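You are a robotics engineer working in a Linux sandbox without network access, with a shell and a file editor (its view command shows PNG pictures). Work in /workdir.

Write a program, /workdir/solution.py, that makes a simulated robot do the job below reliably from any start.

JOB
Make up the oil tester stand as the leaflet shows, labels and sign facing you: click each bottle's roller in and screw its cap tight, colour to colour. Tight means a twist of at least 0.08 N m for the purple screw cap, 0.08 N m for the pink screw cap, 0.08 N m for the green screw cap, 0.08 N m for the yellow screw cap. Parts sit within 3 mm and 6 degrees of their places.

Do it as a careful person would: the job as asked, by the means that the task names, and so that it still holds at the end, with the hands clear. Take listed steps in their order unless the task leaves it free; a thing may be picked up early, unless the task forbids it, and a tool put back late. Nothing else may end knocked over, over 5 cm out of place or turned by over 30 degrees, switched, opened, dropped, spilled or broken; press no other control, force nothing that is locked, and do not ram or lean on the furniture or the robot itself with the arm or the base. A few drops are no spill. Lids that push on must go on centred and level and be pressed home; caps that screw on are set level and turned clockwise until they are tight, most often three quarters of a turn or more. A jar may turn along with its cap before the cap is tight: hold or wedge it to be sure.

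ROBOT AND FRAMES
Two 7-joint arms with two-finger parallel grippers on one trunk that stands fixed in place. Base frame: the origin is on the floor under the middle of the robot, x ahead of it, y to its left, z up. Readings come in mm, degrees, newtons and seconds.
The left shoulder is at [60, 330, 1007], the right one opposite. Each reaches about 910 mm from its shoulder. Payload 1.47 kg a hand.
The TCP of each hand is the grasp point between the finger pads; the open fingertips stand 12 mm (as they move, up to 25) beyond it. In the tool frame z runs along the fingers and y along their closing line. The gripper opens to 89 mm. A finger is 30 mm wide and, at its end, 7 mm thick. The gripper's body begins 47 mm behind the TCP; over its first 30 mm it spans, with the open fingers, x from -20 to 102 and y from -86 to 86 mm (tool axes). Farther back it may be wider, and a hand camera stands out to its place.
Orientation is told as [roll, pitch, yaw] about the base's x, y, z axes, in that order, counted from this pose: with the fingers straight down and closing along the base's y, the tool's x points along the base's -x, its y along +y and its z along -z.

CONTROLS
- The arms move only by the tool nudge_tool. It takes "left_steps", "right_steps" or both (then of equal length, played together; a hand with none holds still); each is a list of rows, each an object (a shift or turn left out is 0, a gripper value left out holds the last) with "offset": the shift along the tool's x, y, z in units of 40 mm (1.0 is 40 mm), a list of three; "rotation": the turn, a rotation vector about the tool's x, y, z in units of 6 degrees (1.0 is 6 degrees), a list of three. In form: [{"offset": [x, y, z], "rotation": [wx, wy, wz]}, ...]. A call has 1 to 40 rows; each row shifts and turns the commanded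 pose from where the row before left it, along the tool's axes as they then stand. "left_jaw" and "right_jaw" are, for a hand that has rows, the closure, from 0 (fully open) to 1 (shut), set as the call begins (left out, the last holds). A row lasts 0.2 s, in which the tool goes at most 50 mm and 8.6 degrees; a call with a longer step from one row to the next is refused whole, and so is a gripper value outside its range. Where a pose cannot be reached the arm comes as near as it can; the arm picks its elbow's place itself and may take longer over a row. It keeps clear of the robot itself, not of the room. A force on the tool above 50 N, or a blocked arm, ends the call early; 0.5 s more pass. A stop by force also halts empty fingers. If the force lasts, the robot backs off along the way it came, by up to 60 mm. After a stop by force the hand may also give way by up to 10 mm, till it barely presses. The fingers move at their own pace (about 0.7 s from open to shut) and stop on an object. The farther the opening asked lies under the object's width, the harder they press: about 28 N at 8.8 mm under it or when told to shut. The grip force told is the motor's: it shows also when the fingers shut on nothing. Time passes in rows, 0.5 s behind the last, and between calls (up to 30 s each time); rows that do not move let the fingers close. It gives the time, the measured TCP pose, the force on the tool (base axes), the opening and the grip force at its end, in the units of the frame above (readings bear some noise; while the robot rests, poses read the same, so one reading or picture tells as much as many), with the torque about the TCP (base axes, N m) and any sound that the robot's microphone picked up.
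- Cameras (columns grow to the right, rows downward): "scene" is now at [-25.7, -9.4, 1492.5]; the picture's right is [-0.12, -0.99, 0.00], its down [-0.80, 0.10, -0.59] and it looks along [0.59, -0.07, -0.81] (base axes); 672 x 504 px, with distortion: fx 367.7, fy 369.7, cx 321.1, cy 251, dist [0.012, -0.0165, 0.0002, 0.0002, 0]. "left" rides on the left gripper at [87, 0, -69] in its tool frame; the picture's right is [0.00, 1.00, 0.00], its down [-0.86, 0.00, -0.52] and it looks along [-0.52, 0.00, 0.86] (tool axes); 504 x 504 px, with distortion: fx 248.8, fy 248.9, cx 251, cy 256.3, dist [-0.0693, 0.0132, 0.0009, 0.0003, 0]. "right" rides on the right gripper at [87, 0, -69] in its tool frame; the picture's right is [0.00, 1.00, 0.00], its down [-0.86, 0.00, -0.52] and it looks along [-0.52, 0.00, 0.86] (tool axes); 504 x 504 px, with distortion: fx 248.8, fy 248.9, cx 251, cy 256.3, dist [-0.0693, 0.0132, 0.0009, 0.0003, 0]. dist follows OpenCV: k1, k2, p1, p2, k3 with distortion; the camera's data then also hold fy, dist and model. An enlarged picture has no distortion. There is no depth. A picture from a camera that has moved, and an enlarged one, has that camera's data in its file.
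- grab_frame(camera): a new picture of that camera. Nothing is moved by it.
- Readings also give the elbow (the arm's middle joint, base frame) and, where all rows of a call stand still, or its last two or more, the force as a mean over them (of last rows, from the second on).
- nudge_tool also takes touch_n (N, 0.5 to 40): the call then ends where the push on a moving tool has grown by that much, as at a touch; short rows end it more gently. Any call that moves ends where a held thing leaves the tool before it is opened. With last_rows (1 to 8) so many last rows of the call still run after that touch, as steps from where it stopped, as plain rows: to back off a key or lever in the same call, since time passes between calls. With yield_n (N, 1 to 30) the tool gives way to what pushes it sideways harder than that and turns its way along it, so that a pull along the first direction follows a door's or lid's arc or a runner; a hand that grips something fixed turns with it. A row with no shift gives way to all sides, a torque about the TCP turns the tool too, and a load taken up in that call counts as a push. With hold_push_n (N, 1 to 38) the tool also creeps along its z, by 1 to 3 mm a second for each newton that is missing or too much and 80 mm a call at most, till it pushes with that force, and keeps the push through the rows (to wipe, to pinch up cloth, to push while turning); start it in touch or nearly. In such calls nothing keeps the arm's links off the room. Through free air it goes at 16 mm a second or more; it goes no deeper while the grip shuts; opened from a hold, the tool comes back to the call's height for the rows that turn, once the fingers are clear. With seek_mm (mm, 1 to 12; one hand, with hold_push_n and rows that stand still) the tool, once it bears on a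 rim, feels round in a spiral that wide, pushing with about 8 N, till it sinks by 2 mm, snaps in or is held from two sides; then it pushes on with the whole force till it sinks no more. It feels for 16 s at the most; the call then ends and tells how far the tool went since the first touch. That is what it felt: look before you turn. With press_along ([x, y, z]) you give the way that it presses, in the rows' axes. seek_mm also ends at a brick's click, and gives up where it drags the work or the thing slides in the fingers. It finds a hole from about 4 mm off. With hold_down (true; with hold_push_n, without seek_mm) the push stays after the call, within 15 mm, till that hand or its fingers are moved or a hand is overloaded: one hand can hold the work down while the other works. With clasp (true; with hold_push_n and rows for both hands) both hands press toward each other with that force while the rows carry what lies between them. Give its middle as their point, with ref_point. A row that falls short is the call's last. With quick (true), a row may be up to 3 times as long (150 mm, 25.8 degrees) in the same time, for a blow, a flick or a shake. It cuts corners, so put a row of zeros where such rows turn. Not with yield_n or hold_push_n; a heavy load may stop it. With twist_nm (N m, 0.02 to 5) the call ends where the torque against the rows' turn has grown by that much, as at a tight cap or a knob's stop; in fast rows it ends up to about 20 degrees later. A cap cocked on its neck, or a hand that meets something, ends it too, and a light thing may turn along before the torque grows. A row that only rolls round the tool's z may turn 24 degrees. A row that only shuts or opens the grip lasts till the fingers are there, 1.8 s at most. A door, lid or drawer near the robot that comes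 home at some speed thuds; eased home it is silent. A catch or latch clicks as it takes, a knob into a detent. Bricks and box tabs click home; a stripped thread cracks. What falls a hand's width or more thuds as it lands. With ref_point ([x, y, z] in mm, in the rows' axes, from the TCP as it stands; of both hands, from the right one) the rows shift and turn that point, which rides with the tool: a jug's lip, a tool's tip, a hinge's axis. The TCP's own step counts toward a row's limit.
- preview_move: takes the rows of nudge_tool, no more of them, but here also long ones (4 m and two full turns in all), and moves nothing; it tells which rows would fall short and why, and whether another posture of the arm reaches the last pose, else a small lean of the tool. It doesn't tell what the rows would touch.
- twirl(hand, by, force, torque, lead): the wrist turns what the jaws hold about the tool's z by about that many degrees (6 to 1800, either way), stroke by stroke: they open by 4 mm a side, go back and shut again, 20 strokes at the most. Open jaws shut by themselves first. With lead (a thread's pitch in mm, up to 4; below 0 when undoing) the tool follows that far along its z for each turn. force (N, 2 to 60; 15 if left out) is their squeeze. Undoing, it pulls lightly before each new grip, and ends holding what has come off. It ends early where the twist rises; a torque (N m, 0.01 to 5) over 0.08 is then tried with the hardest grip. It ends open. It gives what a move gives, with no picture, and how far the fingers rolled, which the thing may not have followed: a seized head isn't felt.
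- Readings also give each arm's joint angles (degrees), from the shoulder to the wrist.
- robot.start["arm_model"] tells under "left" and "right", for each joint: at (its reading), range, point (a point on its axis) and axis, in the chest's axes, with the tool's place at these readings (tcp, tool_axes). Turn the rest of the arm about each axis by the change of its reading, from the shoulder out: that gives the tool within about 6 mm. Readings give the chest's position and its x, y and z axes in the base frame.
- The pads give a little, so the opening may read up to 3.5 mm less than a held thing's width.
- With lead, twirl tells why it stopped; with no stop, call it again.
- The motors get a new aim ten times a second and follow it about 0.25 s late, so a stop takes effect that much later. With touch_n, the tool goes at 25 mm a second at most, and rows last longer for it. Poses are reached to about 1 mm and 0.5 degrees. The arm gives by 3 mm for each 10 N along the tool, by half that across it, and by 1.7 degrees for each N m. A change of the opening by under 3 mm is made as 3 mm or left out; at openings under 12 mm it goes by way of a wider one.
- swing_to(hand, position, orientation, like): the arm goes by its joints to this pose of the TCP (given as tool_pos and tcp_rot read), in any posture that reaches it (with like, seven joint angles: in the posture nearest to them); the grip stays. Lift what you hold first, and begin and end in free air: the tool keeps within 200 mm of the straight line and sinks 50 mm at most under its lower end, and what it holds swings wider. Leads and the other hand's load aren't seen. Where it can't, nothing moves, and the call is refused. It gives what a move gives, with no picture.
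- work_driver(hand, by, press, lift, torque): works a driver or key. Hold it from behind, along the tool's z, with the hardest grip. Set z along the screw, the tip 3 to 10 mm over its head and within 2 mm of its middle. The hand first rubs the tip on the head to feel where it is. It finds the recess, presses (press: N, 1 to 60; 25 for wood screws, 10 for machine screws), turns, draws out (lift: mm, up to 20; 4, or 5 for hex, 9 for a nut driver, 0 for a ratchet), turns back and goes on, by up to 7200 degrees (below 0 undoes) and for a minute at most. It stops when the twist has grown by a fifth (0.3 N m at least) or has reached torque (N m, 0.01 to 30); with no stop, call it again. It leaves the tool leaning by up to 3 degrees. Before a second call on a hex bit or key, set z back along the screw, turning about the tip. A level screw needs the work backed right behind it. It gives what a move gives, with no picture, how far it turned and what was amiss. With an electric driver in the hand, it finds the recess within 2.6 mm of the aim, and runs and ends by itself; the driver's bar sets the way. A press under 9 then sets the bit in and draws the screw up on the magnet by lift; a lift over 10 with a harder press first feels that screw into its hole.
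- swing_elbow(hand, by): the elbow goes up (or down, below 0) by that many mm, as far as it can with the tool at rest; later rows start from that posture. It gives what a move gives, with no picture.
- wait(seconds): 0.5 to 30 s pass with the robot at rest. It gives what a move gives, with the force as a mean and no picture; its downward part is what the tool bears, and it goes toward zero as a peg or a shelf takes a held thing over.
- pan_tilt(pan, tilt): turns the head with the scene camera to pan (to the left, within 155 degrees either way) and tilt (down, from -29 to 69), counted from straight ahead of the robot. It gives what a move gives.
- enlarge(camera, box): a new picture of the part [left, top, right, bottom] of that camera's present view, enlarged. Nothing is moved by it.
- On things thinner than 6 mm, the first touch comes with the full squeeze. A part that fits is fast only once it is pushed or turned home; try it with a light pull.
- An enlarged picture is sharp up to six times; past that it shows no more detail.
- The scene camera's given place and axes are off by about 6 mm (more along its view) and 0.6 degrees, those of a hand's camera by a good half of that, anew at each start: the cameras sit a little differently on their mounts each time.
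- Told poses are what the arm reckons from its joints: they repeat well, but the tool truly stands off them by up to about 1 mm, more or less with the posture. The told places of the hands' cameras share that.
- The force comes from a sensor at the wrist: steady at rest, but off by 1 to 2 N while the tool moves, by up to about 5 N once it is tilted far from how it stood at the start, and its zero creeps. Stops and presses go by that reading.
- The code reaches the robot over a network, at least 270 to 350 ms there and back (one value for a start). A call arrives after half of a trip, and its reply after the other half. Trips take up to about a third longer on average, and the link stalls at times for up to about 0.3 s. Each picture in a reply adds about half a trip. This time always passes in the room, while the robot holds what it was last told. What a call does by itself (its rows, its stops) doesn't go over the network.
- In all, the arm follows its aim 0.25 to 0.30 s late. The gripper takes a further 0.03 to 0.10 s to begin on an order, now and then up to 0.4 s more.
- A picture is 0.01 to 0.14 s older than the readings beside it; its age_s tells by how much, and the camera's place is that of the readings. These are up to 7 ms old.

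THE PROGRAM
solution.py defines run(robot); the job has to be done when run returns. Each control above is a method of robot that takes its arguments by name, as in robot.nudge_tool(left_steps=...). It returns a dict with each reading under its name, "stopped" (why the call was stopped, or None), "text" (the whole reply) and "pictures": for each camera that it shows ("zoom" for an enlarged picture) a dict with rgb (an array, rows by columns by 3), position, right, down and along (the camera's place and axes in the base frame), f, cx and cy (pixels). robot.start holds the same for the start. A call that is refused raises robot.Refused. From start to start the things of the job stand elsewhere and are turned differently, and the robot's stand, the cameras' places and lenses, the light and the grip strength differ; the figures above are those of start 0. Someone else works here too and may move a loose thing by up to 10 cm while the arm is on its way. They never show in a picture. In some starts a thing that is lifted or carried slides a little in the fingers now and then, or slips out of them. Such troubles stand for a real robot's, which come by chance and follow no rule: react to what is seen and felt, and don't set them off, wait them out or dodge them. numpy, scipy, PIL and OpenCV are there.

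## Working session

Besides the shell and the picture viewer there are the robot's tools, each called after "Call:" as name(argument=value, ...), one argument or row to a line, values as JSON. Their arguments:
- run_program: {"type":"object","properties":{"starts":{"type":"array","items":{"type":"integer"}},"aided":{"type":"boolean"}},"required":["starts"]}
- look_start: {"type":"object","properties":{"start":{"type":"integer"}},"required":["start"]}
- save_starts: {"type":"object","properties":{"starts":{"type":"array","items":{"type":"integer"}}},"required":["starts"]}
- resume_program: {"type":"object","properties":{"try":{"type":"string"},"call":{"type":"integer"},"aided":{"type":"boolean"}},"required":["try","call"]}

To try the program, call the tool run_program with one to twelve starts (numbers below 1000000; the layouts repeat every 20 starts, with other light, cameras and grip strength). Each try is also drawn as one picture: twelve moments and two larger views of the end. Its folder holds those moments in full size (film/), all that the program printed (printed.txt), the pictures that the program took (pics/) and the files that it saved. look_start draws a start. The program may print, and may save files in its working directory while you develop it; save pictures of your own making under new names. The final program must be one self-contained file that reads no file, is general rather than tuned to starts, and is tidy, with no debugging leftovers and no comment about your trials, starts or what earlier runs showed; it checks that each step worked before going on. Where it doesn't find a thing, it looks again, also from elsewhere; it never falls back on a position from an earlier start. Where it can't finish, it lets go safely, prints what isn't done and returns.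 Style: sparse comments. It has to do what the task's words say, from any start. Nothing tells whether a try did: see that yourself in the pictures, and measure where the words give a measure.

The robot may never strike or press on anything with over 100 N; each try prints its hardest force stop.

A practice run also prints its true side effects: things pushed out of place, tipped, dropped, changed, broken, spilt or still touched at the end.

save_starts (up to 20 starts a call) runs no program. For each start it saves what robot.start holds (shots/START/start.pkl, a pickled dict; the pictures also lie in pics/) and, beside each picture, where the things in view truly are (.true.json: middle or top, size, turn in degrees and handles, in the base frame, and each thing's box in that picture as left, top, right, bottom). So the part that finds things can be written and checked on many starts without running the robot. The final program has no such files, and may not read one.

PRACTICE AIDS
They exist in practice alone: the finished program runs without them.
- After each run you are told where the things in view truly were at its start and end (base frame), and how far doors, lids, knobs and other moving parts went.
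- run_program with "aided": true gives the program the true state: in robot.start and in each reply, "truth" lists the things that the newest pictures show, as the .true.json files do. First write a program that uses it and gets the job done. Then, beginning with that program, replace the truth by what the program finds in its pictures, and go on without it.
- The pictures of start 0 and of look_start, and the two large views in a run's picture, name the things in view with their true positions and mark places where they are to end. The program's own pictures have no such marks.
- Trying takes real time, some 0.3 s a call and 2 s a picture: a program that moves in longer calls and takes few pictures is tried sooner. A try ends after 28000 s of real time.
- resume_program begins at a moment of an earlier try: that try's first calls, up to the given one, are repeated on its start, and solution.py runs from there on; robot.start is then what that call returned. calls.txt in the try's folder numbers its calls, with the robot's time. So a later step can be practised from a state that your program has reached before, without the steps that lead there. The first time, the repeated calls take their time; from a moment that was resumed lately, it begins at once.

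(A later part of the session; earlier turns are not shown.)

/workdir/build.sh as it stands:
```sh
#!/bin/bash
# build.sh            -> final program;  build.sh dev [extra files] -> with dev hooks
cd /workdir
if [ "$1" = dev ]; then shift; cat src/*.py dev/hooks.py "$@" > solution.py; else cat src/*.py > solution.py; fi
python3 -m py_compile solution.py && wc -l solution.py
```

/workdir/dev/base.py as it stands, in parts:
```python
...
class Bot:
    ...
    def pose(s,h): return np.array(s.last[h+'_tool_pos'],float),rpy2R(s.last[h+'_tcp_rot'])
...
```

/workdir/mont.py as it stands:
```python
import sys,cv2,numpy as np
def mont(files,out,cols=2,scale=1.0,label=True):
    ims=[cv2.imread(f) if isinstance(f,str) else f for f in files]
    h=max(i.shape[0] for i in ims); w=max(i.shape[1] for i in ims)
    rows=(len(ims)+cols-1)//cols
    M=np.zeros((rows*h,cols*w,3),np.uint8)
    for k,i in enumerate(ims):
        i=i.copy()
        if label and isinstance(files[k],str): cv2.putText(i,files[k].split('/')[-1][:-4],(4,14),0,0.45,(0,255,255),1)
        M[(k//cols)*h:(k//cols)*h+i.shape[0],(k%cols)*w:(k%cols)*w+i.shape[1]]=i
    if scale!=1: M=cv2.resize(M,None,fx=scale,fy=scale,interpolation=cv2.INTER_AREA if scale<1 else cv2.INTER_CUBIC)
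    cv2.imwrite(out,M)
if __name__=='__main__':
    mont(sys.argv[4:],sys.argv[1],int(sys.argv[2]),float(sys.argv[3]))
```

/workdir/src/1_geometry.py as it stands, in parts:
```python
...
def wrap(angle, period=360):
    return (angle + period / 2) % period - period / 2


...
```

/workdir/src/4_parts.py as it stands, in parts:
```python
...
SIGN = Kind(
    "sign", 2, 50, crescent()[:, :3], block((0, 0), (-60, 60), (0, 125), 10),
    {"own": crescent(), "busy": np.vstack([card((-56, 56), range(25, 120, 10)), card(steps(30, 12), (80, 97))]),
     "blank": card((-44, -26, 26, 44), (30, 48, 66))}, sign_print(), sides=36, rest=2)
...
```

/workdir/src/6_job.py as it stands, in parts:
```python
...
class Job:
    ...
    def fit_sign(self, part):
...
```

```bash
cd /workdir; cat src/6_job.py
```

```text
# ---------------------------------------------------------------- the job

BOTTLES, ROLLERS, CAPS = ({colour: Part(kind, colour) for colour in COLOURS} for kind in (BOTTLE, ROLLER, CAP))
STRIP_HOLDER, OIL_SIGN = Part(HOLDER, "yellow"), Part(SIGN, "yellow")
LEAFLET_ORDER = [*BOTTLES.values(), *ROLLERS.values(), *CAPS.values(), STRIP_HOLDER, OIL_SIGN]
SEARCH_ORDER = [*BOTTLES.values(), STRIP_HOLDER, OIL_SIGN, *CAPS.values(), *ROLLERS.values()]

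# Camera places for a look over the left half of the table, from the stand; a second set looks from elsewhere.
LOOKOUTS = (((-144, 150, 270), (-144, 310, 270)), ((-190, 40, 290), (-60, 200, 290), (-120, 380, 290)))
MAX_STRETCH = 634
ATTEMPTS = 8


@dataclass(frozen=True)
class Grip:
    """How a standing part is held and set in."""
    height: float       # of the ref point over the part's foot
    ref: tuple
    opening: float
    tilts: tuple        # in order of preference
    lead_in: float      # from where it first may touch down to where it rests
    touch: float


GRIPS = {
    BOTTLE: Grip(54, (0, 0, 12), 42, (31, 23, 39, 15), 20, 5),
    ROLLER: Grip(18.5, (-6, 0, 20), 24, tuple(range(15, 41, 2)), 7, 3),
    CAP: Grip(24, (0, 0, 12), 36, tuple(range(15, 45, 2)), 20, 3),
    HOLDER: Grip(43, (0, 0, 14), 48, (35, 41, 29, 47), 14, 5),
}
LYING_GRIPS = {BOTTLE: (40, 30, 48, 20), CAP: (17, 24, 10), HOLDER: (30, 20, 38)}
RAISING_GRIPS = {BOTTLE: 45, CAP: 20, HOLDER: 33}


@dataclass(frozen=True)
class Plan:
    """One carry: a part is gripped at this height along its axis and ends with its foot at the spot."""
    arm: Arm
    height: float
    ref: tuple
    opening: float
    pick: tuple
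    place: tuple
    spot: np.ndarray
    cost: float

    def tools(self, pose):
        """The tool poses at both ends, for a part that starts at this pose."""
        start, end = lean(*self.pick), lean(*self.place)
        axis = end @ start.T @ pose.R[:, 2]
        return (Pose(pose(self.height * UP) - start @ self.ref, start),
                Pose(self.spot + self.height * axis - end @ self.ref, end))


def stroke(tilt):
    """Half the turn of one screwing stroke."""
    return 60 if tilt < 20 else 45


def place_on_stand(part):
    """Where the part's foot ends, in the stand's frame."""
    if part.kind in (HOLDER, SIGN):
        return HOLE if part.kind is HOLDER else SLOT
    return SOCKET[part.colour] + {BOTTLE: 0, ROLLER: 68, CAP: 63}[part.kind] * UP


class Job:
    def __init__(self, robot):
        self.robot = robot
        self.arms = [Arm(robot, "left"), Arm(robot, "right")]
        self.stand = None
        self.loose = {}         # part -> pose where it was last seen
        self.placed = set()
        self.fixtures = []      # points of the racks that the parts come in
        self.held = None        # the carried part's pose in the tool frame
        self.origin = None      # its pose when it was picked up

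    # ------------------------------------------------------------ room and paths

    @property
    def board(self):
        return self.stand.p[2] - STAND_HEIGHT

    def obstacles(self, but=None):
        bodies = [pose(part.kind.body) for part, pose in self.loose.items() if part != but]
        bodies += [self.stand(place_on_stand(part) + part.kind.body) for part in self.placed if part != but]
        return np.vstack([self.stand(STAND_BODY), *self.fixtures, *bodies])

    def use(self, arm, ref=(0, 0, 0)):
        for other in self.arms:
            if other is not arm:
                other.park()
        arm.ref = vec(*ref)

    def travel(self, arm, point, angles, part=None, hang=20, **options):
        """Go up, across and down, so that what hangs under the ref point clears all on the way."""
        start, points = arm.point, self.obstacles(but=part)
        way = (point - start)[:2]
        share = np.clip((points - start)[:, :2] @ way / max(way @ way, 1), 0, 1)
        upright = all(0 <= tilt <= 42 for tilt in (angles[1], arm.angles[1]))
        near = norm((points - start)[:, :2] - share[:, None] * way) < (60 if upright else 220)
        level = max(points[near, 2].max(initial=self.board) + hang + 25, min(start[2], point[2]))
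        arm.move((np.r_[start[:2], max(level, start[2])], None), (np.r_[point[:2], max(level, point[2])], angles),
                 (point, None), **options)

    # ------------------------------------------------------------ looking

    def look_down(self, arm, camera):
        self.use(arm, arm.mount.p)
        self.travel(arm, camera, (0, CAMERA_DOWN), hang=120, width=FULL_WIDTH)
        return arm.picture((72, 0, 432, 360))

    def sight_stand(self):
        """A first idea of the stand's place, from the head."""
        for pan, tilt, box in ((0, 45, (186, 140, 486, 365)), (0, 45, (96, 72, 576, 432)),
                               (20, 45, (156, 117, 516, 387)), (-20, 45, (156, 117, 516, 387))):
            self.robot.pan_tilt(pan=pan, tilt=tilt)
            self.stand = find_stand(View(self.robot.enlarge(camera="scene", box=list(box))["pictures"]["zoom"]))
            if self.stand:
                return
        raise Setback("the stand isn't to be seen")

    def measure_stand(self, arm):
        for offset in ((-100, 50, 255), (-80, 0, 300), (-150, 0, 300)):
            view = self.look_down(arm, self.stand.p + vec(*offset) * (1, arm.side, 1))
            stand = find_stand(view)
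            if stand:
                self.stand = stand
                arm.balance = arm.balance * white_balance(view, stand)
                return
        raise Setback("the stand isn't to be seen")

    def prepare(self):
        for arm in self.arms:
            arm.move((vec(430, 300 * arm.side, 1060), None))
        for arm in self.arms:
            arm.unfold()
        self.sight_stand()
        for arm in self.arms:
            for offset in ((-97, 20, 110), (-70, 0, 125), (-130, 60, 110)):
                self.use(arm)
                self.travel(arm, self.stand.p + vec(*offset) * (1, arm.side, 1), (0, CAMERA_DOWN), hang=100)
                if arm.calibrate():
                    break
            else:
                raise Setback(f"the {arm.hand} camera can't make out its fingers")
            self.measure_stand(arm)
            self.survey(arm, LOOKOUTS[0])
        for part, pose in self.loose.items():
            if part.kind is ROLLER:
                self.fixtures.append(pose.p + block((-18, 18), (-18, 18), (2, 8), 6))
                self.fixtures += [(pose.p + other.p) / 2 + block((-18, 18), (-6, 6), (2, 8), 6)
                                  for mate, other in self.loose.items() if mate.kind is ROLLER and norm(pose.p - other.p) < 70]
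            if part.kind is SIGN:
                self.fixtures.append(pose(block((-10, 10), (-68, 68), (4, 16), 7)))

    def survey(self, arm, lookouts):
        """Find the loose parts on this arm's half of the table; gives the pictures and the parts found."""
        views = [self.look_down(arm, self.stand.p + vec(*offset) * (1, arm.side, 1)) for offset in lookouts]
        stand, share = fit_stand(views[:1], self.stand)
        if share > 0.35:
            self.stand = stand
        else:
            self.measure_stand(arm)
        for view in views:
            view.explain(self.stand(STAND_BODY))
            for part in self.placed:
                view.explain(self.stand(place_on_stand(part) + part.kind.body))
        ground = self.stand.p + grid(np.arange(-220, 170, 5), np.arange(-30, 450, 5) * arm.side, [-STAND_HEIGHT])
        found = []
        for part in SEARCH_ORDER:
            pose, score = (None, 0) if part in self.placed else search(views, part, ground)
            if score > 0.58:
                self.loose[part] = pose = self.on_level(views, part, pose)
                found.append(part)
                for view in views:
                    view.explain(pose(part.kind.body))
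        return views, found

    def on_level(self, views, part, pose):
        """The pose on the board, or on the table beside it if that fits better."""
        middle = pose(part.kind.middle * UP)
        ray = middle - np.mean([view.eye.p for view in views], 0)
        lower, score = polish(views, part, pose.shifted(-BOARD_HEIGHT * ray / ray[2]))
        return lower if score > likeness(views, part, pose.p[None], pose.R[None])[0] + 0.01 else pose

    def locate(self, part):
        side = self.loose[part].p[1] - self.stand.p[1] if part in self.loose else 1
        for lookouts in LOOKOUTS:
            for arm in sorted(self.arms, key=lambda a: -a.side * side):
                views, found = self.survey(arm, lookouts)
                if part in found:
                    pose = self.loose[part]
                    if part.kind is BOTTLE and is_upright(pose):
                        self.loose[part] = self.find_label(arm, part, pose, views)
                    if part.kind is CAP and not is_upright(pose):
                        self.loose[part] = self.find_opening(arm, pose)
                    return self.loose[part]
        self.loose.pop(part, None)
        raise Setback("it isn't to be seen")

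    def find_label(self, arm, part, pose, views):
        """Look at a bottle from more sides till it is plain which way its label faces."""
        more = []
        for offset in ((-140, 0, 290), (0, 150, 290), (0, -150, 290)):
            rays = np.array([view.eye.p - pose(40 * UP) for view in views + more])
            if np.max(-rays @ pose.R[:, 0] / norm(rays)) > 0.3:
                break
            more.append(self.look_down(arm, pose.p + offset))
            pose = max((polish(more, part, Pose(pose.p, pose.R @ turn("z", 90 * k)), (2, 1)) for k in range(4)),
                       key=lambda f: f[1])[0]
        return pose

    def find_opening(self, arm, pose):
        """A lying cap's pose with its foot at the end that is dark, being open."""
        flipped = pose @ Pose(33.5 * UP, turn("x", 180))
        brightness = []
        for end in (pose, flipped):
            self.look_down(arm, end(-170 * UP) + 260 * UP)
            view = arm.look(end.p, 50)
            face, flank = (sample(view.rgb, view.project(p)).mean() for p in (end(ring(4, 0)), end(17 * UP) + ring(4, 11)))
            brightness.append(face / flank)
        return pose if brightness[0] < brightness[1] else flipped

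    # ------------------------------------------------------------ planning a carry

    def choose(self, part, plans):
        """The cheapest plan that is in reach and has room at both ends."""
        pose, obstacles = self.loose[part], self.obstacles(but=part)
        ground = pose(part.kind.body)[:, 2].min() - part.kind.rest
        best, best_gap = None, 0.5
        for plan in sorted(plans, key=lambda p: p.cost):
            start, end = plan.tools(pose)
            if max(plan.arm.stretch(start), plan.arm.stretch(end)) < MAX_STRETCH:
                gap = min(clearance(start, plan.opening, obstacles, ground), clearance(end, plan.opening, obstacles, self.board))
                if gap > 3:
                    return plan
                if gap > best_gap:
                    best, best_gap = plan, gap
        return best

    def pick_yaws(self, part, pose):
        if part.kind is BOTTLE:
            return [yaw for yaw in wrap(pose.yaw + np.arange(4) * 90) if abs(yaw) < 110]
        return steps(90, 15)

    def plans_to_stand(self, part, pose):
        grip, spot = GRIPS[part.kind], self.stand(place_on_stand(part))
        for arm, (rank, tilt), yaw in product(self.arms, enumerate(grip.tilts), self.pick_yaws(part, pose)):
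            outward = bearing(spot - arm.shoulder)
            ends = {BOTTLE: [self.stand.yaw] * (abs(wrap(yaw - pose.yaw)) < 1),
                    ROLLER: [outward],
                    CAP: [outward + stroke(tilt)],
                    HOLDER: [self.stand.yaw - arm.side * a for a in (75, 60, 45, 0)]}[part.kind]
            for k, end in enumerate(ends):
                cost = 10 * rank + 15 * k + abs(yaw) / 3 + 500 * (arm.side * (pose.p - self.stand.p)[1] < -100)
                yield Plan(arm, grip.height, grip.ref, grip.opening, (yaw, tilt), (end, tilt), spot, cost)

    def free_spots(self, part, arm):
        """Places on the board in front of the stand, with a cost for being crowded."""
        others = self.obstacles(but=part)
        for y in (90, 50, 10, 125, -40):
            spot = self.stand(vec(-122, y * arm.side, -STAND_HEIGHT))
            room = norm((others - spot)[:, :2]).min()
            if room > 45:
                yield spot, abs(y - 90) / 4 + 5 * max(0, 62 - room)

    def plans_aside(self, part, pose):
        """Carry a standing part to a free spot, a bottle with its label turned toward the robot."""
        grip = GRIPS[part.kind]
        for arm, tilt, yaw in product(self.arms, (15, 31, 43), self.pick_yaws(part, pose)):
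            wanted = wrap(yaw - pose.yaw) if part.kind is BOTTLE else 0
            for (spot, cost), end in product(self.free_spots(part, arm), {0, wanted, np.clip(wanted, -90, 90)}):
                cost += 3 * abs(wanted - end) + abs(yaw) / 3 + tilt + 500 * (arm.side * (pose.p - self.stand.p)[1] < -100)
                if abs(end) < 110:
                    yield Plan(arm, grip.height, grip.ref, grip.opening, (yaw, tilt), (end, tilt), spot, cost)

    def plans_for_lying(self, part, pose):
        """Stand a lying part up; failing that, lay it where and how that can be done."""
        kind, top = part.kind, bearing(pose.R[:, 2])

        def ref(tilt):
            deepest = kind.width / 2 - 2.5 - 15 * np.sin(np.radians(abs(tilt)))
            return 0, 0, fingertip(kind.width) - deepest / np.cos(np.radians(tilt))

        for arm in self.arms:
            inward = -90 * arm.side
            for spot, cost in self.free_spots(part, arm):
                cost += 500 * (arm.side * (pose.p - self.stand.p)[1] < -100)
                if abs(wrap(top - inward)) < 40:
                    yield Plan(arm, RAISING_GRIPS[kind], ref(-30), kind.width + 16, (top, -30), (inward, 60), spot, cost)
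                foot = spot + kind.width / 2 * UP - kind.middle * heading(inward)
                for (rank, height), tilt, flip, extra in product(enumerate(LYING_GRIPS[kind]), (10, 25, 35), (0, 180), (16, 8)):
                    yaw = wrap(top + flip)
                    if abs(yaw) < 125:
                        yield Plan(arm, height, ref(tilt), kind.width + extra, (yaw, tilt), (wrap(inward + flip), tilt), foot,
                                   200 + cost + 10 * rank + tilt + abs(yaw) / 3 - 3 * extra)

    # ------------------------------------------------------------ carrying

    def take(self, part, plan):
        """Look at the part from close by and grip it; gives the plan as fitted to what was seen."""
        arm, guess = plan.arm, self.loose[part]
        self.use(arm, plan.ref)
        middle = guess(part.kind.middle * UP)
        angles = plan.pick[0], max(plan.pick[1], 15)
        self.travel(arm, arm.under_camera(np.r_[middle[:2], self.board + 141], angles), angles, width=70)
        view = arm.look(middle, 50 if is_upright(guess) else 65)
        pose = pinpoint(view, part, guess)
        if not pose or not is_there(view, part, pose):
            raise Setback("it has moved")
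        turned = Rotation.from_matrix(pose.R @ guess.R.T).as_rotvec(degrees=True)[2]
        plan = replace(plan, pick=(plan.pick[0] + turned, plan.pick[1]))
        point = pose(plan.height * UP)
        over = np.r_[point[:2], max(point[2] + 25, pose(part.kind.body)[:, 2].max() + 20)]
        arm.move((np.r_[point[:2], max(arm.point[2] - 20, over[2])], plan.pick), (over, None), width=plan.opening)
        arm.settle(over)
        if arm.push((arm.point + point - over, None), step=5, rest=1, touch_n=6):
            raise Setback("the fingers met something")
        arm.settle(point)
        self.close_on(arm, part, pose, plan.tools(pose)[0].inverse() @ pose)
        return plan

    def close_on(self, arm, part, pose, held):
        arm.set_width(0)
        if not max(1.0, part.kind.width - 4) < arm.width < part.kind.width + 2.5:
            raise Setback("the grip missed")
        self.held, self.origin = held, pose

    def aim(self, arm, goal):
        """The ref point and angles that bring the carried part to this pose."""
        tool = goal @ self.held.inverse()
        return tool(arm.ref), angles_of(tool.R)

    def check_hold(self, arm, part):
        """Follow a standing part that has slid in the fingers."""
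        view = arm.look(arm.reached, 35)
        tool = view.eye @ (arm.mount @ arm.correction).inverse()
        pose = follow_slide(view, part, tool @ self.held)
        if not pose:
            raise Setback("it doesn't sit right in the fingers")
        self.held = tool.inverse() @ pose

    def let_go(self, arm, opening, pressed=0.0):
        arm.push((arm.point + pressed * UP, None), width=opening, rest=4)
        self.held = None

    def set_down(self, arm, part, goal, opening):
        """Lower the carried part by touch to about this pose and leave it there."""
        point, angles = self.aim(arm, goal)
        self.travel(arm, point + 24 * UP, angles, part, hang=norm(self.held.p - arm.ref) + 5, step=25)
        arm.settle(point + 24 * UP)
        arm.push((arm.point - 42 * UP, None), step=3, touch_n=3)
        self.let_go(arm, opening)
        arm.rise(70)
        self.loose[part] = goal

    def rearrange(self, part, pose):
        plans = self.plans_aside if is_upright(pose) else self.plans_for_lying
        plan = self.choose(part, plans(part, pose)) if part.kind in LYING_GRIPS else None
        if not plan:
            raise Setback("it lies where it can't be gripped")
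        plan = self.take(part, plan)
        self.set_down(plan.arm, part, plan.tools(self.origin)[1] @ self.held, plan.opening)

    def seat(self, arm, part, goal, lead_in, touch, step, slack=3.0):
        """Lower the carried part along its axis till it rests at the goal, trying beside it if it stops high."""
        for dx, dy in ((0, 0), (0, 0), (1.5, 0), (-1.5, 0), (0, 1.5), (0, -1.5), (3, 0), (-3, 0)):
            point, angles = self.aim(arm, goal.shifted(turn("z", arm.angles[0]) @ vec(dx, dy, 0)))
            axis = goal.R[:, 2]
            start = point + (lead_in + 6) * axis
            arm.move((np.r_[start[:2], max(start[2], arm.point[2])], angles), (start, None), step=10)
            arm.settle(start)
            touched = arm.push((arm.point - (lead_in + 18) * axis, None), step=step, touch_n=touch)
            if (arm.reached - point) @ axis < slack:
                if touched:
                    return
                raise Setback("it found no seat")
            arm.push((arm.point + 6 * axis, None), step=6)
            if part.kind is not SIGN:
                self.check_hold(arm, part)
        raise Setback("it won't go in")

    # ------------------------------------------------------------ the steps

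    def fit(self, part):
        """Take a bottle, roller, cap or the holder to its place; false if it only could be rearranged."""
        pose = self.locate(part)
        plan = self.choose(part, self.plans_to_stand(part, pose)) if is_upright(pose) else None
        if not plan:
            self.rearrange(part, pose)
            return False
        plan = self.take(part, plan)
        arm, grip = plan.arm, GRIPS[part.kind]
        goal = plan.tools(self.origin)[1] @ self.held
        rests = goal.p + {ROLLER: 1.2, CAP: 6}.get(part.kind, 0) * UP
        arm.rise(16, step=6)

        hover = rests + (grip.lead_in + grip.height + 28) * UP
        back = max(32, norm(arm.under_camera(hover, plan.place) - hover))
        self.travel(arm, hover - back * heading(plan.place[0]), plan.place, part, hang=grip.height, step=25)
        self.check_hold(arm, part)
        foot = self.sight_place(arm, part)
        self.seat(arm, part, Pose(foot + rests - goal.p, goal.R), grip.lead_in, grip.touch, 1.5 if part.kind is ROLLER else 2.5)

        if part.kind is ROLLER:
            self.click(arm)
        if part.kind is CAP:
            self.screw(arm, part)
        self.let_go(arm, grip.opening - 2 if part.kind is not ROLLER else 28)
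        self.loose.pop(part)
        self.inspect(arm, part, Pose(foot, goal.R))
        return True

    def sight_place(self, arm, part):
        """Where the part's foot is to end, measured from the hand's present pose."""
        foot = self.stand(place_on_stand(part))
        if part.kind in (BOTTLE, HOLDER):
            stand, share = fit_stand([arm.look(np.r_[foot[:2], self.stand.p[2]], 110)], self.stand)
            if share < 0.35:
                raise Setback("the stand has moved")
            return np.r_[stand(place_on_stand(part))[:2], foot[2]]
        bottle = Pose(self.stand(SOCKET[part.colour]), self.stand.R)
        bottle = pinpoint(arm.look(bottle(60 * UP), 35), BOTTLES[part.colour], bottle, 4)
        if not bottle:
            raise Setback("its bottle has moved")
        return np.r_[bottle.p[:2], foot[2]]

    def click(self, arm):
        """Press a roller home; the arm gives, so the aim goes well past it and comes back."""
        contact = arm.point
        for force in (18, 22, 26):
            if "snap" not in arm.heard:
                arm.push((contact - (force + 7) * UP - 3 * heading(arm.angles[0]), None), step=1.5, touch_n=force)
                arm.push((contact - UP, None), step=5, rest=1)
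        if "snap" not in arm.heard:
            raise Setback("it didn't click")

    def screw(self, arm, part):
        """Turn a cap in strokes till it stands a firm twist twice running."""
        point, (yaw, tilt, _) = arm.point, arm.angles
        sweep, turned, held_firm = 2 * stroke(tilt), 0.0, False
        self.held = None
        while turned < 1300:
            arm.push((point - 2.5 * UP, None), step=1)
            end = point - (2.5 + sweep / 120) * UP, (yaw - sweep, tilt)
            stopped = turned > 600 or held_firm or arm.push(end, swing=6, twist_nm=0.08)
            stopped = stopped and arm.push(end, swing=1.5, twist_nm=0.18)
            gained = yaw - arm.angles[0]
            turned += gained
            if stopped and held_firm and gained < 20:
                if turned < 500:
                    break
                return
            held_firm = stopped
            point = point - gained / 120 * UP * (turned < 760)
            arm.push((point, None))
            arm.set_width(32)
            arm.push((None, (yaw, tilt)), swing=8)
            arm.set_width(0)
        raise Setback("it doesn't screw down")

    def inspect(self, arm, part, pose):
        """Leave the part and see from above that it sits in its place."""
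        angles = arm.angles[:2]
        over = np.r_[pose.p[:2], max(self.stand.p[2] + 126, arm.point[2] + 45)]
        arm.move((np.r_[arm.point[:2], over[2]], None))
        arm.move((arm.under_camera(over, angles), None), width=70)
        view = arm.look(pose(part.kind.middle * UP), 50)
        seen = pinpoint(view, part, pose)
        if not seen or not is_there(view, part, seen) or norm(seen.p - pose.p) > 3.5:
            raise Setback("it isn't in its place")

    def face_sign(self, arm, guesses):
        """The sign's pose from a picture taken in front of it."""
        self.use(arm, arm.mount.p)
        self.travel(arm, guesses[0]((-170, 0, 270)), (guesses[0].yaw, 60), hang=130, width=FULL_WIDTH)
        view = arm.look(guesses[0](75 * UP), 85)
        return view, fit_sign(view, guesses, vec(2, 2, 1, 1, 3, 2))

    def fit_sign(self, part):
        pose = self.locate(part)
        arm, helper = self.arms if pose.p[1] > self.stand.p[1] else self.arms[::-1]
        pose = self.face_sign(arm, [pose @ Pose(R=turn("y", tip)) for tip in (0, -2, 2, -4, 4)])[1]
        if not pose:
            raise Setback("it has moved")

        # It stands too far off to be gripped upright, so the hand banks toward the robot.
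        grip = vec(0, -35 * arm.side, 121)
        self.use(arm, (0, 0, 25))
        point = pose(grip - (3, 0, 0))
        for bank in range(5, 13):
            angles = pose.yaw - 90 * arm.side, 45, bank * arm.side
            tool = Pose(point - lean(*angles) @ arm.ref, lean(*angles))
            if arm.stretch(tool) < MAX_STRETCH:
                break
        self.travel(arm, point + 35 * UP, angles, part, width=20)
        arm.settle(point + 35 * UP)
        if arm.push((arm.point - 35 * UP, None), step=5, rest=1, touch_n=6):
            raise Setback("the fingers met something")
        R = turn("z", pose.yaw) @ turn("y", -bank)
        self.close_on(arm, part, Pose(point - R @ grip, R), tool.inverse() @ Pose(point - R @ grip, R))
        arm.push((arm.point + (-3, 0, 25), None), step=3)
        arm.move((arm.point + (-20, 0, 35), (angles[0], 45, 5 * arm.side)))

        goal = self.stand @ Pose(SLOT + (0.7, 0, 0), turn("y", -5))
        self.travel(arm, *self.aim(arm, goal.shifted(48 * UP)), part, hang=121, step=25)
        self.check_sign_hold(arm, helper)
        self.seat(arm, part, goal, 16, 3, 2)
        self.let_go(arm, 20)
        self.loose.pop(part)
        arm.rise(50)
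        self.straighten_sign(arm)
        return True

    def check_sign_hold(self, arm, helper):
        """Measure the carried sign against the stand with the other hand's camera."""
        helper.ref = np.zeros(3)
        helper.move((self.stand((-177, -140 * arm.side, 131)), (self.stand.yaw + 35 * arm.side, 55)), width=FULL_WIDTH)
        view = helper.look(self.stand(SLOT + 85 * UP), 120)
        helper.park()
        stand, share = fit_stand([view], self.stand)
        stand = stand if share > 0.3 else self.stand
        expected = stand @ self.stand.inverse() @ arm.tool @ self.held
        pivot = Pose(expected.inverse()(arm.reached))
        guesses = [expected.shifted(-drop * UP) @ pivot @ Pose(R=turn("x", roll)) @ pivot.inverse()
                   for drop, roll in product(range(0, 16, 3), steps(6, 2))]
        seen = fit_sign(view, guesses, vec(1.5, 3, 3, 2, 1, 0.5))
        if not seen:
            raise Setback("it doesn't sit right in the fingers")
        self.held = arm.tool.inverse() @ self.stand @ stand.inverse() @ seen

    def straighten_sign(self, arm):
        """The slot has play: grip the sign by its near end and set it upright till it stays so."""
        bank = 1.3
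        for _ in range(5):
            upright = self.stand @ Pose(SLOT)
            view, pose = self.face_sign(arm, [upright @ Pose(R=turn("y", tip)) for tip in (0, -2, 2, -4, 4, -5.5, 5.5)])
            if not pose:
                raise Setback("it isn't in its slot")
            stand, share = fit_stand([view], self.stand)
            miss = (stand if share > 0.3 else self.stand).inverse()(pose(62.5 * UP)) - SLOT - 62.5 * UP
            if norm(miss[:2]) < 2.3:
                return
            bank += 0.4 * (miss[0] > 0)
            self.use(arm, (0, 0, 25))
            point = upright((-120 * np.radians(bank), 47 * arm.side, 120))
            self.travel(arm, point + 35 * UP, (self.stand.yaw - 90 * arm.side, 55, bank * arm.side), width=34)
            arm.settle(point + 35 * UP)
            if arm.push((arm.point - 35 * UP, None), step=5, rest=1, touch_n=6):
                raise Setback("the fingers met something")
            arm.set_width(0)
            arm.push((arm.point + 4 * UP, None), (arm.point + (-1.5, 0, 4), None), step=1)
            arm.push((arm.point - 12 * UP, None), step=1, touch_n=3)
            arm.set_width(24)
            arm.rise(50)
        raise Setback("it leans in its slot")

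    # ------------------------------------------------------------ the whole

    def back_out(self, part):
        """After a setback: put back what is still held, open the hand and draw it clear."""
        for arm in self.arms:
            if norm(arm.tcp - arm.home) > 5:
                if self.held and arm.width > 1.0:
                    try:
                        self.set_down(arm, part, self.origin, arm.width + 14)
                    except Setback:
                        pass
                try:
                    self.let_go(arm, arm.width + 12 if arm.width < 40 else arm.width)
                    arm.park()
                except Setback:
                    pass

    def attempt(self, part):
        """Work on one part till it is in place; gives the last setback if it isn't."""
        why = "it can't be brought within reach"
        for _ in range(ATTEMPTS):
            try:
                for arm in self.arms:
                    arm.heard = ""
                if (self.fit_sign if part.kind is SIGN else self.fit)(part):
                    self.placed.add(part)
                    return None
            except Setback as setback:
                why = str(setback)
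                self.back_out(part)
        return why

    def run(self):
        try:
            self.prepare()
        except Setback as setback:
            print(f"Nothing is done: {setback}.")
            return
        for part in LEAFLET_ORDER:
            needs = {ROLLER: BOTTLES, CAP: ROLLERS}.get(part.kind, {}).get(part.colour)
            why = f"the {needs} isn't in" if needs and needs not in self.placed else self.attempt(part)
            if why:
                print(f"Not done: the {part}; {why}.")
        self.back_out(None)


def run(robot):
    Job(robot).run()
```

```bash
cd /workdir; cat dev/hooks.py; cat dev/lib.py
```

```text
# ======== dev hooks
import pickle, time, traceback
np.set_printoptions(precision=1, suppress=True, linewidth=200)
DEV = dict(n=0, tag='', job=None, truth=None, log=open('log.txt', 'w'))
def L(*a): print(*a, file=DEV['log'], flush=True)
class Spy:
    def __init__(s, r): s._r = r; s.start = r.start; s.Refused = r.Refused; s.calls = 0; s.t = 0
    def __getattr__(s, name):
        def f(**kw):
            s.calls += 1; r = getattr(s._r, name)(**kw); s.t = r.get('t', s.t)
            if name == 'enlarge':
                import sys
                fr = sys._getframe(1); names = []
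                while fr and len(names) < 5: names.append(fr.f_code.co_name); fr = fr.f_back
                tag = next(n for n in names if n not in ('picture', 'look', 'look_down', '<listcomp>'))
                d = dict(r['pictures']['zoom']); d['cam'] = kw['camera']; d['truth'] = r.get('truth'); DEV['truth'] = r.get('truth'); DEV['n'] += 1
                for a in DEV['job'].arms:
                    if a.hand == kw['camera']: d.update(corr=(a.correction.p, a.correction.R), mount=(a.mount.p, a.mount.R), balance=a.balance, state={k: v for k, v in a.readings.items() if k.startswith(a.hand)})
                j = DEV['job']; d['stand'] = j.stand and (j.stand.p, j.stand.R); d['held'] = j.held and (j.held.p, j.held.R)
                d['rgb'] = cv2.imencode('.png', d['rgb'])[1]
                pickle.dump(d, open('%03d_%s_%s.pkl' % (DEV['n'], DEV['tag'], tag), 'wb'))
            if name == 'nudge_tool' and (r['stopped'] or r.get('heard')):
                h = 'left' if 'left_steps' in kw else 'right'
                L('   c%d t%.0f' % (s.calls, s.t), h[0], r[h + '_tool_pos'], r[h + '_tcp_rot'], 'F', r[h + '_force'], 'w', r[h + '_gripper_width'], (r['stopped'] or '')[:70], r.get('heard') or '')
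            return r
        return f
def fmt(x):
    if isinstance(x, Pose): return f'P{x.p} yaw{x.yaw:.1f} axis{x.R[:, 2] * 57.3}'
    if isinstance(x, Plan): return f'plan {x.arm.hand} h{x.height} pick{vec(*x.pick)} place{vec(*x.place)} spot{x.spot} open{x.opening}'
    if isinstance(x, tuple): return ' '.join(fmt(y) for y in x)
    if isinstance(x, float): return f'{x:.2f}'
    return '' if isinstance(x, (View, list)) else str(x)
def spy(owner, name, extra=None):
    g = globals(); f = g[name] if owner is None else getattr(owner, name)
    def w(*a, **k):
        try: r = f(*a, **k)
        except Setback as e:
            L(f'  {name} SETBACK {e}')
            if name in ('fit', 'fit_sign') and owner: print(f'[{DEV["tag"]} c{DEV["job"].robot.calls} p{DEV["n"]}: {str(e)[:45]}]', end=' ')
            raise
        L(f'  {name} c{DEV["job"].robot.calls} p{DEV["n"]}', fmt(r), extra(*a) if extra else ''); return r
    if owner is None: g[name] = w
    else: setattr(owner, name, w)
for n in ('pinpoint', 'is_there', 'fit_stand', 'fit_sign'): spy(None, n)
spy(None, 'follow_slide', lambda v, p, e: 'exp ' + fmt(e))
for n in ('locate', 'choose', 'fit', 'fit_sign', 'sight_place', 'screw', 'click', 'rearrange', 'find_label', 'find_opening'): spy(Job, n)
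spy(Job, 'seat', lambda j, a, p, g, *r: f'rest {(a.tool @ j.held).p - g.p}')
spy(Job, 'survey', lambda j, *a: {str(p)[:2] + p.kind.name[0].upper(): q.p.round().astype(int).tolist() + ([] if is_upright(q) else ['L']) for p, q in j.loose.items()})
spy(Arm, 'calibrate', lambda a: fmt(a.correction))
_attempt = Job.attempt
def attempt(self, part):
    DEV['tag'] = str(part).replace(' ', '-'); L('==', part, 't', self.robot.t); return _attempt(self, part)
Job.attempt = attempt
def run(robot):
    t = time.time(); robot = Spy(robot); job = DEV['job'] = Job(robot)
    try: (globals().get('dev_main') or Job.run)(job)
    except Exception: print(traceback.format_exc()[-700:])
    print(f'end t{robot.t:.0f} calls {robot.calls} pics {DEV["n"]} real {time.time() - t:.0f}')
import glob,pickle,sys,time,os
import numpy as np
np.set_printoptions(precision=2,suppress=True,linewidth=200)
for _f in sorted(glob.glob('/workdir/src/*.py')): exec(compile(open(_f).read(),_f,'exec'),globals())
def load(f): return pickle.load(open(f,'rb'))
def files(run,pat,h=None): return [f for f in sorted(glob.glob(f'{run}/*_{pat}.pkl')) if h is None or load(f)['cam']==h]
def tool_of(d):
    h=d['cam'];s=d['state'];return Pose(s[h+'_tool_pos'],Rotation.from_euler('xyz',s[h+'_tcp_rot'],degrees=True).as_matrix()@np.diag([-1.,1,-1]))
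RUNS=sorted(glob.glob('/workdir/runs/028_*'))
def dots(im,uv,col=(0,255,255),z=1,r=1):
    for u in np.reshape(uv,(-1,2)): cv2.circle(im,tuple(((u+.5)*z-.5).round().astype(int)),r,col,-1)
def bgr(v,z=1,g=0.7): return cv2.resize((255*np.clip(v.rgb[:,:,::-1]/255.,0,1)**g).astype(np.uint8),None,fx=z,fy=z,interpolation=cv2.INTER_CUBIC)
sys.path.insert(0,'/workdir')
from mont import mont
def tr(d,name):
    for t in d['truth'] or []:
        if name in t['name']: return t
def cal(run,h):
    c=load('/workdir/dev/cal2.pkl')[run,h];return Pose(c[0],c[1]),Pose(c[2],c[3])
def view(f,**k):
    d=load(f);v=View(d,cal(os.path.dirname(f),d['cam'])[0],**k);v.d=d;return v
_B={}
def bview(f):
    d=load(f);k=(os.path.dirname(f),d['cam'])
    if k not in _B: _B[k]=white_balance(view(files(k[0],'stand',k[1])[0]),Pose((737,10,779)))
    return view(f,balance=_B[k])
def shadeim(v):
    C={'purple':(255,0,150),'pink':(180,120,255),'green':(0,200,0),'yellow':(0,220,255),'glass':(0,0,200),'pale':(255,255,255)}
    return np.uint8(np.clip(sum(v.shades[k][...,None]*np.array(c) for k,c in C.items()),0,255))
BOT={'purple':'calm','pink':'love','green':'luck','yellow':'joy'}
def tname(p): return BOT[p.colour] if p.kind is BOTTLE else p.colour+' screw' if p.kind is CAP else p.colour+' roller' if p.kind is ROLLER else p.kind.name
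HC={'bottle':38,'cap':16.7,'roller':11.4,'holder':39.4,'sign':62.5}
KIND={k.name:k for k in(BOTTLE,ROLLER,CAP,HOLDER,SIGN)}
def centred(v,kind):
    T=[t for t in v.d['truth'] if kind in t['name']]
    return min(T,key=lambda t:norm(v.project(vec(*t['centre']))-252)) if T else None
def tpose(t,kind):
    z=t['foot_top_z'][0];return Pose((t['centre'][0],t['centre'][1],z),turn('z',t['yaw']+90 if kind in('bottle','sign') else 0))
```

Call:
run_program(
  starts=[1],
  aided=true,
)

```text
start 1: the program ran to its end; ended at 64 s after 37 calls; force stops 0; side effects: none; picture: runs/029_start1/film.png
truly, at the start (base frame, mm): calm blend bottle middle [732.0, -200.0, 787.0], turned -76.0 degrees; love blend bottle middle [735.0, -275.0, 787.0], turned -112.0 degrees; luck blend bottle middle [732.0, 220.0, 787.0], turned -99.0 degrees; joy blend bottle middle [735.0, 295.0, 787.0], turned -63.0 degrees; oil sign middle [809.0, 255.0, 813.0], turned -90.0 degrees; scent strip holder middle [802.0, -235.0, 788.0], turned 0.0 degrees; purple roller middle [602.0, 225.0, 764.0], turned 0.0 degrees; purple screw cap middle [665.0, -270.0, 766.0], turned 0.0 degrees; pink roller middle [602.0, -260.0, 764.0], turned 0.0 degrees; pink screw cap middle [665.0, 220.0, 766.0], turned 0.0 degrees; green roller middle [602.0, -205.0, 764.0], turned 0.0 degrees; green screw cap middle [665.0, 290.0, 766.0], turned 0.0 degrees; yellow roller middle [602.0, 280.0, 764.0], turned 0.0 degrees; yellow screw cap middle [665.0, -200.0, 766.0], turned 0.0 degrees; door middle [0.0, -672.0, 999.0], turned to 0.0 degrees (shut 0.0, open 100.0)
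truly, at the end (base frame, mm): calm blend bottle middle [732.0, -200.0, 787.0], turned -76.0 degrees; love blend bottle middle [735.0, -275.0, 787.0], turned -112.0 degrees; luck blend bottle middle [732.0, 220.0, 787.0], turned -99.0 degrees; joy blend bottle middle [735.0, 295.0, 787.0], turned -63.0 degrees; oil sign middle [809.0, 255.0, 813.0], turned -90.0 degrees; scent strip holder middle [802.0, -235.0, 788.0], turned 0.0 degrees; purple roller middle [602.0, 225.0, 764.0], turned 0.0 degrees; purple screw cap middle [665.0, -270.0, 766.0], turned 0.0 degrees; pink roller middle [602.0, -260.0, 764.0], turned 0.0 degrees; pink screw cap middle [665.0, 220.0, 766.0], turned 0.0 degrees; green roller middle [602.0, -205.0, 764.0], turned 0.0 degrees; green screw cap middle [665.0, 290.0, 766.0], turned 0.0 degrees; yellow roller middle [602.0, 280.0, 764.0], turned 0.0 degrees; yellow screw cap middle [665.0, -200.0, 766.0], turned 0.0 degrees; moon t-shirt middle [785.0, 531.0, 775.0], its own corners (two of the hem, then the upper outer ends) [[810.0, 471.0, 741.0], [763.0, 522.0, 741.0], [797.0, 635.0, 742.0], [825.0, 555.0, 741.0]], the middle of its top edge [806.0, 547.0, 817.0], 17% lying open; oil work board middle [702.0, 10.0, 753.0], turned -90.0 degrees
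truly, parts that move: door turns from 0 (shut) to 100 (open) degrees: 0 at the start, 0 to 0 on the way, 0 at the end
  ~^^^^^^^^^
  File "solution.py", line 1113, in fit
    plan = self.choose(part, self.plans_to_stand(part, pose)) if is_upright(pose) else None
           ~~~~~~~~~~~^^^^^^^^^^^^^^^^^^^^^^^^^^^^^^^^^^^^^^^
  File "solution.py", line 1368, in w
    try: r = f(*a, **k)
             ~^^^^^^^^^
  File "solution.py", line 956, in choose
    for plan in sorted(plans, key=lambda p: p.cost):
                ~~~~~~^^^^^^^^^^^^^^^^^^^^^^^^^^^^^
  File "solution.py", line 975, in plans_to_stand
    ends = {BOTTLE: [self.stand.yaw] * (abs(wrap(yaw - pose.yaw)) < 1),
                    ~~~~~~~~~~~~~~~~~^~~~~~~~~~~~~~~~~~~~~~~~~~~~~~~~~
TypeError: can't multiply sequence by non-int of type 'numpy.bool'

end t63 calls 37 pics 17 real 39
```

```bash
cd /workdir; cat runs/029_start1/log.txt; python3 - <<'E'
import re
s=open('src/6_job.py').read()
s=s.replace("[self.stand.yaw] * (abs(wrap(yaw - pose.yaw)) < 1),","[self.stand.yaw] if abs(wrap(yaw - pose.yaw)) < 1 else [],")
s=s.replace("def fit_sign(self, part):","def put_up_sign(self, part):").replace("(self.fit_sign if part.kind is SIGN","(self.put_up_sign if part.kind is SIGN")
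s=s.replace("if score > 0.58:","if score > 0.62:")
open('src/6_job.py','w').write(s)
s=open('dev/hooks.py').read()
s=s.replace("if name in ('fit', 'fit_sign') and owner","if name in ('fit', 'put_up_sign') and owner").replace("'choose', 'fit', 'fit_sign',","'choose', 'fit', 'put_up_sign',")
open('dev/hooks.py','w').write(s)
E
./build.sh dev
```

```text
  fit_stand c6 p1 P[744.2  23.7 784.3] yaw-0.5 axis[ 0.  -0.  57.3] 0.53 
  fit_stand c6 p1 P[797.4  33.9 700.4] yaw-16.7 axis[ 0.   0.  57.3] 0.14 
  fit_stand c6 p1 P[596.4  -3.8 909.6] yaw-11.8 axis[ 0.  -0.  57.3] 0.19 
  fit_stand c6 p1 P[ 228.1  -75.3 1266.7] yaw-17.8 axis[-0.  -0.  57.3] 0.21 
  fit_stand c6 p1 P[657.5  32.5 870.1] yaw11.6 axis[ 0.   0.  57.3] 0.22 
  fit_stand c6 p1 P[725.6  42.9 777. ] yaw-0.5 axis[-0.   0.  57.3] 0.13 
  fit_stand c6 p1 P[559.7   6.  950.3] yaw-0.3 axis[-0.  -0.  57.3] 0.31 
  fit_stand c6 p1 P[ 232.4  -71.6 1263.7] yaw-13.9 axis[-0.   0.  57.3] 0.18 
  fit_stand c6 p1 P[851.6  37.7 675.4] yaw14.8 axis[-0.   0.  57.3] 0.14 
  fit_stand c6 p1 P[732.1   5.8 770.1] yaw-0.8 axis[-0.   0.  57.3] 0.12 
  fit_stand c6 p1 P[ 252.1  -78.9 1238.3] yaw-15.4 axis[-0.   0.  57.3] 0.22 
  fit_stand c6 p1 P[ 377.6   31.8 1147.9] yaw24.7 axis[ 0.  -0.  57.3] 0.17 
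  fit_stand c6 p1 P[ 405.3   37.3 1107. ] yaw20.2 axis[ 0.  -0.  57.3] 0.15 
  fit_stand c6 p1 P[ 351.7   16.8 1163.5] yaw18.0 axis[-0.  -0.  57.3] 0.16 
  fit_stand c6 p1 P[ 193.8  -48.9 1309.2] yaw-0.4 axis[-0.   0.  57.3] 0.25 
  fit_stand c6 p1 P[ 261.5    5.4 1131.7] yaw-40.1 axis[ 0.   0.  57.3] 0.22 
  fit_stand c6 p1 P[ 235.5    0.  1155.9] yaw-42.6 axis[-0.   0.  57.3] 0.18 
  calibrate c13 p5 True P[0.3 0.9 0.7] yaw0.1 axis[ 0.3  0.2 57.3]
  fit_stand c15 p6 P[737.4  10.8 778.3] yaw-0.1 axis[ 0.  -0.  57.3] 0.81 
  fit_stand c15 p6 P[708.5  59.5 906.4] yaw23.2 axis[-0.  -0.  57.3] 0.17 
  fit_stand c19 p8 P[737.1  10.5 778.8] yaw-0.2 axis[ 0.  -0.  57.3] 0.90 
  survey c19 p8   {'grB': [733, 220, 749], 'yeB': [735, 295, 749], 'siS': [811, 255, 751], 'piC': [665, 220, 749], 'grC': [666, 290, 749], 'puR': [602, 226, 753], 'yeR': [603, 280, 753]}
  calibrate c27 p12 True P[-3.3 -4.1 -4.8] yaw0.1 axis[-0.1 -0.  57.3]
  fit_stand c29 p13 P[737.2   9.5 778.2] yaw-0.0 axis[ 0.   0.  57.3] 0.87 
  fit_stand c33 p15 P[737.4   9.5 778.2] yaw-0.1 axis[ 0.   0.  57.3] 0.92 
  survey c33 p15   {'grB': [733, 220, 749], 'yeB': [735, 295, 749], 'siS': [674, -56, 750], 'piC': [665, 220, 749], 'grC': [666, 290, 749], 'puR': [602, 226, 753], 'yeR': [603, 280, 753], 'puB': [732, -201, 748], 'piB': [735, -277, 748], 'hoH': [802, -236, 748], 'puC': [665, -272, 748], 'yeC': [665, -201, 748], 'piR': [602, -261, 752], 'grR': [602, -206, 752]}
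== purple bottle t 55.3
  fit_stand c37 p17 P[737.3   9.5 778.2] yaw-0.1 axis[ 0.   0.  57.3] 0.93 
  survey c37 p17   {'grB': [733, 220, 749], 'yeB': [735, 295, 749], 'siS': [674, -56, 750], 'piC': [665, 220, 749], 'grC': [666, 290, 749], 'puR': [602, 226, 753], 'yeR': [603, 280, 753], 'puB': [732, -202, 748], 'piB': [735, -277, 748], 'hoH': [803, -236, 748], 'puC': [665, -271, 748], 'yeC': [665, -201, 748], 'piR': [601, -261, 752], 'grR': [602, -205, 752]}
  find_label c37 p17 P[ 732.3 -201.5  748.2] yaw15.0 axis[ 0.   0.  57.3] 
  locate c37 p17 P[ 732.3 -201.5  748.2] yaw15.0 axis[ 0.   0.  57.3] 
1390 solution.py
```

Call:
run_program(
  starts=[1],
  aided=true,
)

```text
start 1: the program ran to its end; ended at 1496 s after 761 calls; force stops 0; side effects: none; picture: runs/030_start1/film.png
truly, at the start (base frame, mm): calm blend bottle middle [732.0, -200.0, 787.0], turned -76.0 degrees; love blend bottle middle [735.0, -275.0, 787.0], turned -112.0 degrees; luck blend bottle middle [732.0, 220.0, 787.0], turned -99.0 degrees; joy blend bottle middle [735.0, 295.0, 787.0], turned -63.0 degrees; oil sign middle [809.0, 255.0, 813.0], turned -90.0 degrees; scent strip holder middle [802.0, -235.0, 788.0], turned 0.0 degrees; purple roller middle [602.0, 225.0, 764.0], turned 0.0 degrees; purple screw cap middle [665.0, -270.0, 766.0], turned 0.0 degrees; pink roller middle [602.0, -260.0, 764.0], turned 0.0 degrees; pink screw cap middle [665.0, 220.0, 766.0], turned 0.0 degrees; green roller middle [602.0, -205.0, 764.0], turned 0.0 degrees; green screw cap middle [665.0, 290.0, 766.0], turned 0.0 degrees; yellow roller middle [602.0, 280.0, 764.0], turned 0.0 degrees; yellow screw cap middle [665.0, -200.0, 766.0], turned 0.0 degrees;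 door middle [0.0, -672.0, 999.0], turned to 0.0 degrees (shut 0.0, open 100.0)
truly, at the end (base frame, mm): calm blend bottle middle [720.0, 124.0, 797.0], turned -90.0 degrees; love blend bottle middle [720.0, 66.0, 797.0], turned -92.0 degrees; luck blend bottle middle [720.0, 8.0, 797.0], turned -92.0 degrees; joy blend bottle middle [720.0, -49.0, 797.0], turned -90.0 degrees; oil sign middle [776.0, 36.0, 825.0], turned -90.0 degrees; scent strip holder middle [734.0, -109.0, 804.0], turned 75.0 degrees; purple roller middle [602.0, 225.0, 764.0], turned 0.0 degrees; purple screw cap middle [665.0, -270.0, 766.0], turned 0.0 degrees; pink roller middle [720.0, 66.0, 839.0], turned 29.0 degrees; pink screw cap middle [720.0, 66.0, 839.0], turned -38.0 degrees; green roller middle [720.0, 8.0, 839.0], turned 25.0 degrees; green screw cap middle [720.0, 8.0, 839.0], turned -25.0 degrees; yellow roller middle [602.0, 280.0, 764.0], turned 0.0 degrees; yellow screw cap middle [665.0, -200.0, 766.0], turned 0.0 degrees; moon t-shirt middle [785.0, 531.0, 775.0], its own corners (two of the hem, then the upper outer ends) [[810.0, 471.0, 741.0], [763.0, 522.0, 741.0], [797.0, 635.0, 742.0], [825.0, 555.0, 741.0]], the middle of its top edge [806.0, 547.0, 817.0], 17% lying open; oil work board middle [702.0, 10.0, 753.0], turned -90.0 degrees
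truly, parts that move: door turns from 0 (shut) to 100 (open) degrees: 0 at the start, 0 to 0 on the way, 0 at the end
[purple-roller c163 p50: it isn't to be seen] [purple-roller c169 p52: it lies where it can't be gripped] [purple-roller c175 p54: it lies where it can't be gripped] [purple-roller c181 p56: it lies where it can't be gripped] [purple-roller c187 p58: it lies where it can't be gripped] [purple-roller c193 p60: it lies where it can't be gripped] [purple-roller c199 p62: it lies where it can't be gripped] [purple-roller c205 p64: it lies where it can't be gripped] Not done: the purple roller; it lies where it can't be gripped.
[yellow-roller c265 p78: it lies where it can't be gripped] [yellow-roller c271 p80: it lies where it can't be gripped] [yellow-roller c277 p82: it lies where it can't be gripped] [yellow-roller c283 p84: it lies where it can't be gripped] [yellow-roller c301 p91: it lies where it can't be gripped] [yellow-roller c319 p98: it lies where it can't be gripped] [yellow-roller c325 p100: it lies where it can't be gripped] [yellow-roller c343 p107: it lies where it can't be gripped] Not done: the yellow roller; it lies where it can't be gripped.
Not done: the purple cap; the purple roller isn't in.
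[pink-cap c349 p109: it lies where it can't be gripped] [green-cap c438 p118: the grip missed] Not done: the yellow cap; the yellow roller isn't in.
[sign c623 p139: it leans in its slot] [sign c648 p149: it isn't to be seen] [sign c673 p159: it isn't to be seen] [sign c698 p169: it isn't to be seen] [sign c718 p177: it has moved] [sign c726 p179: the left arm can't reach] [sign c751 p189: it isn't to be seen] [sign c759 p191: the left arm can't reach] Not done: the sign; the left arm can't reach.
end t1496 calls 761 pics 191 real 861
```

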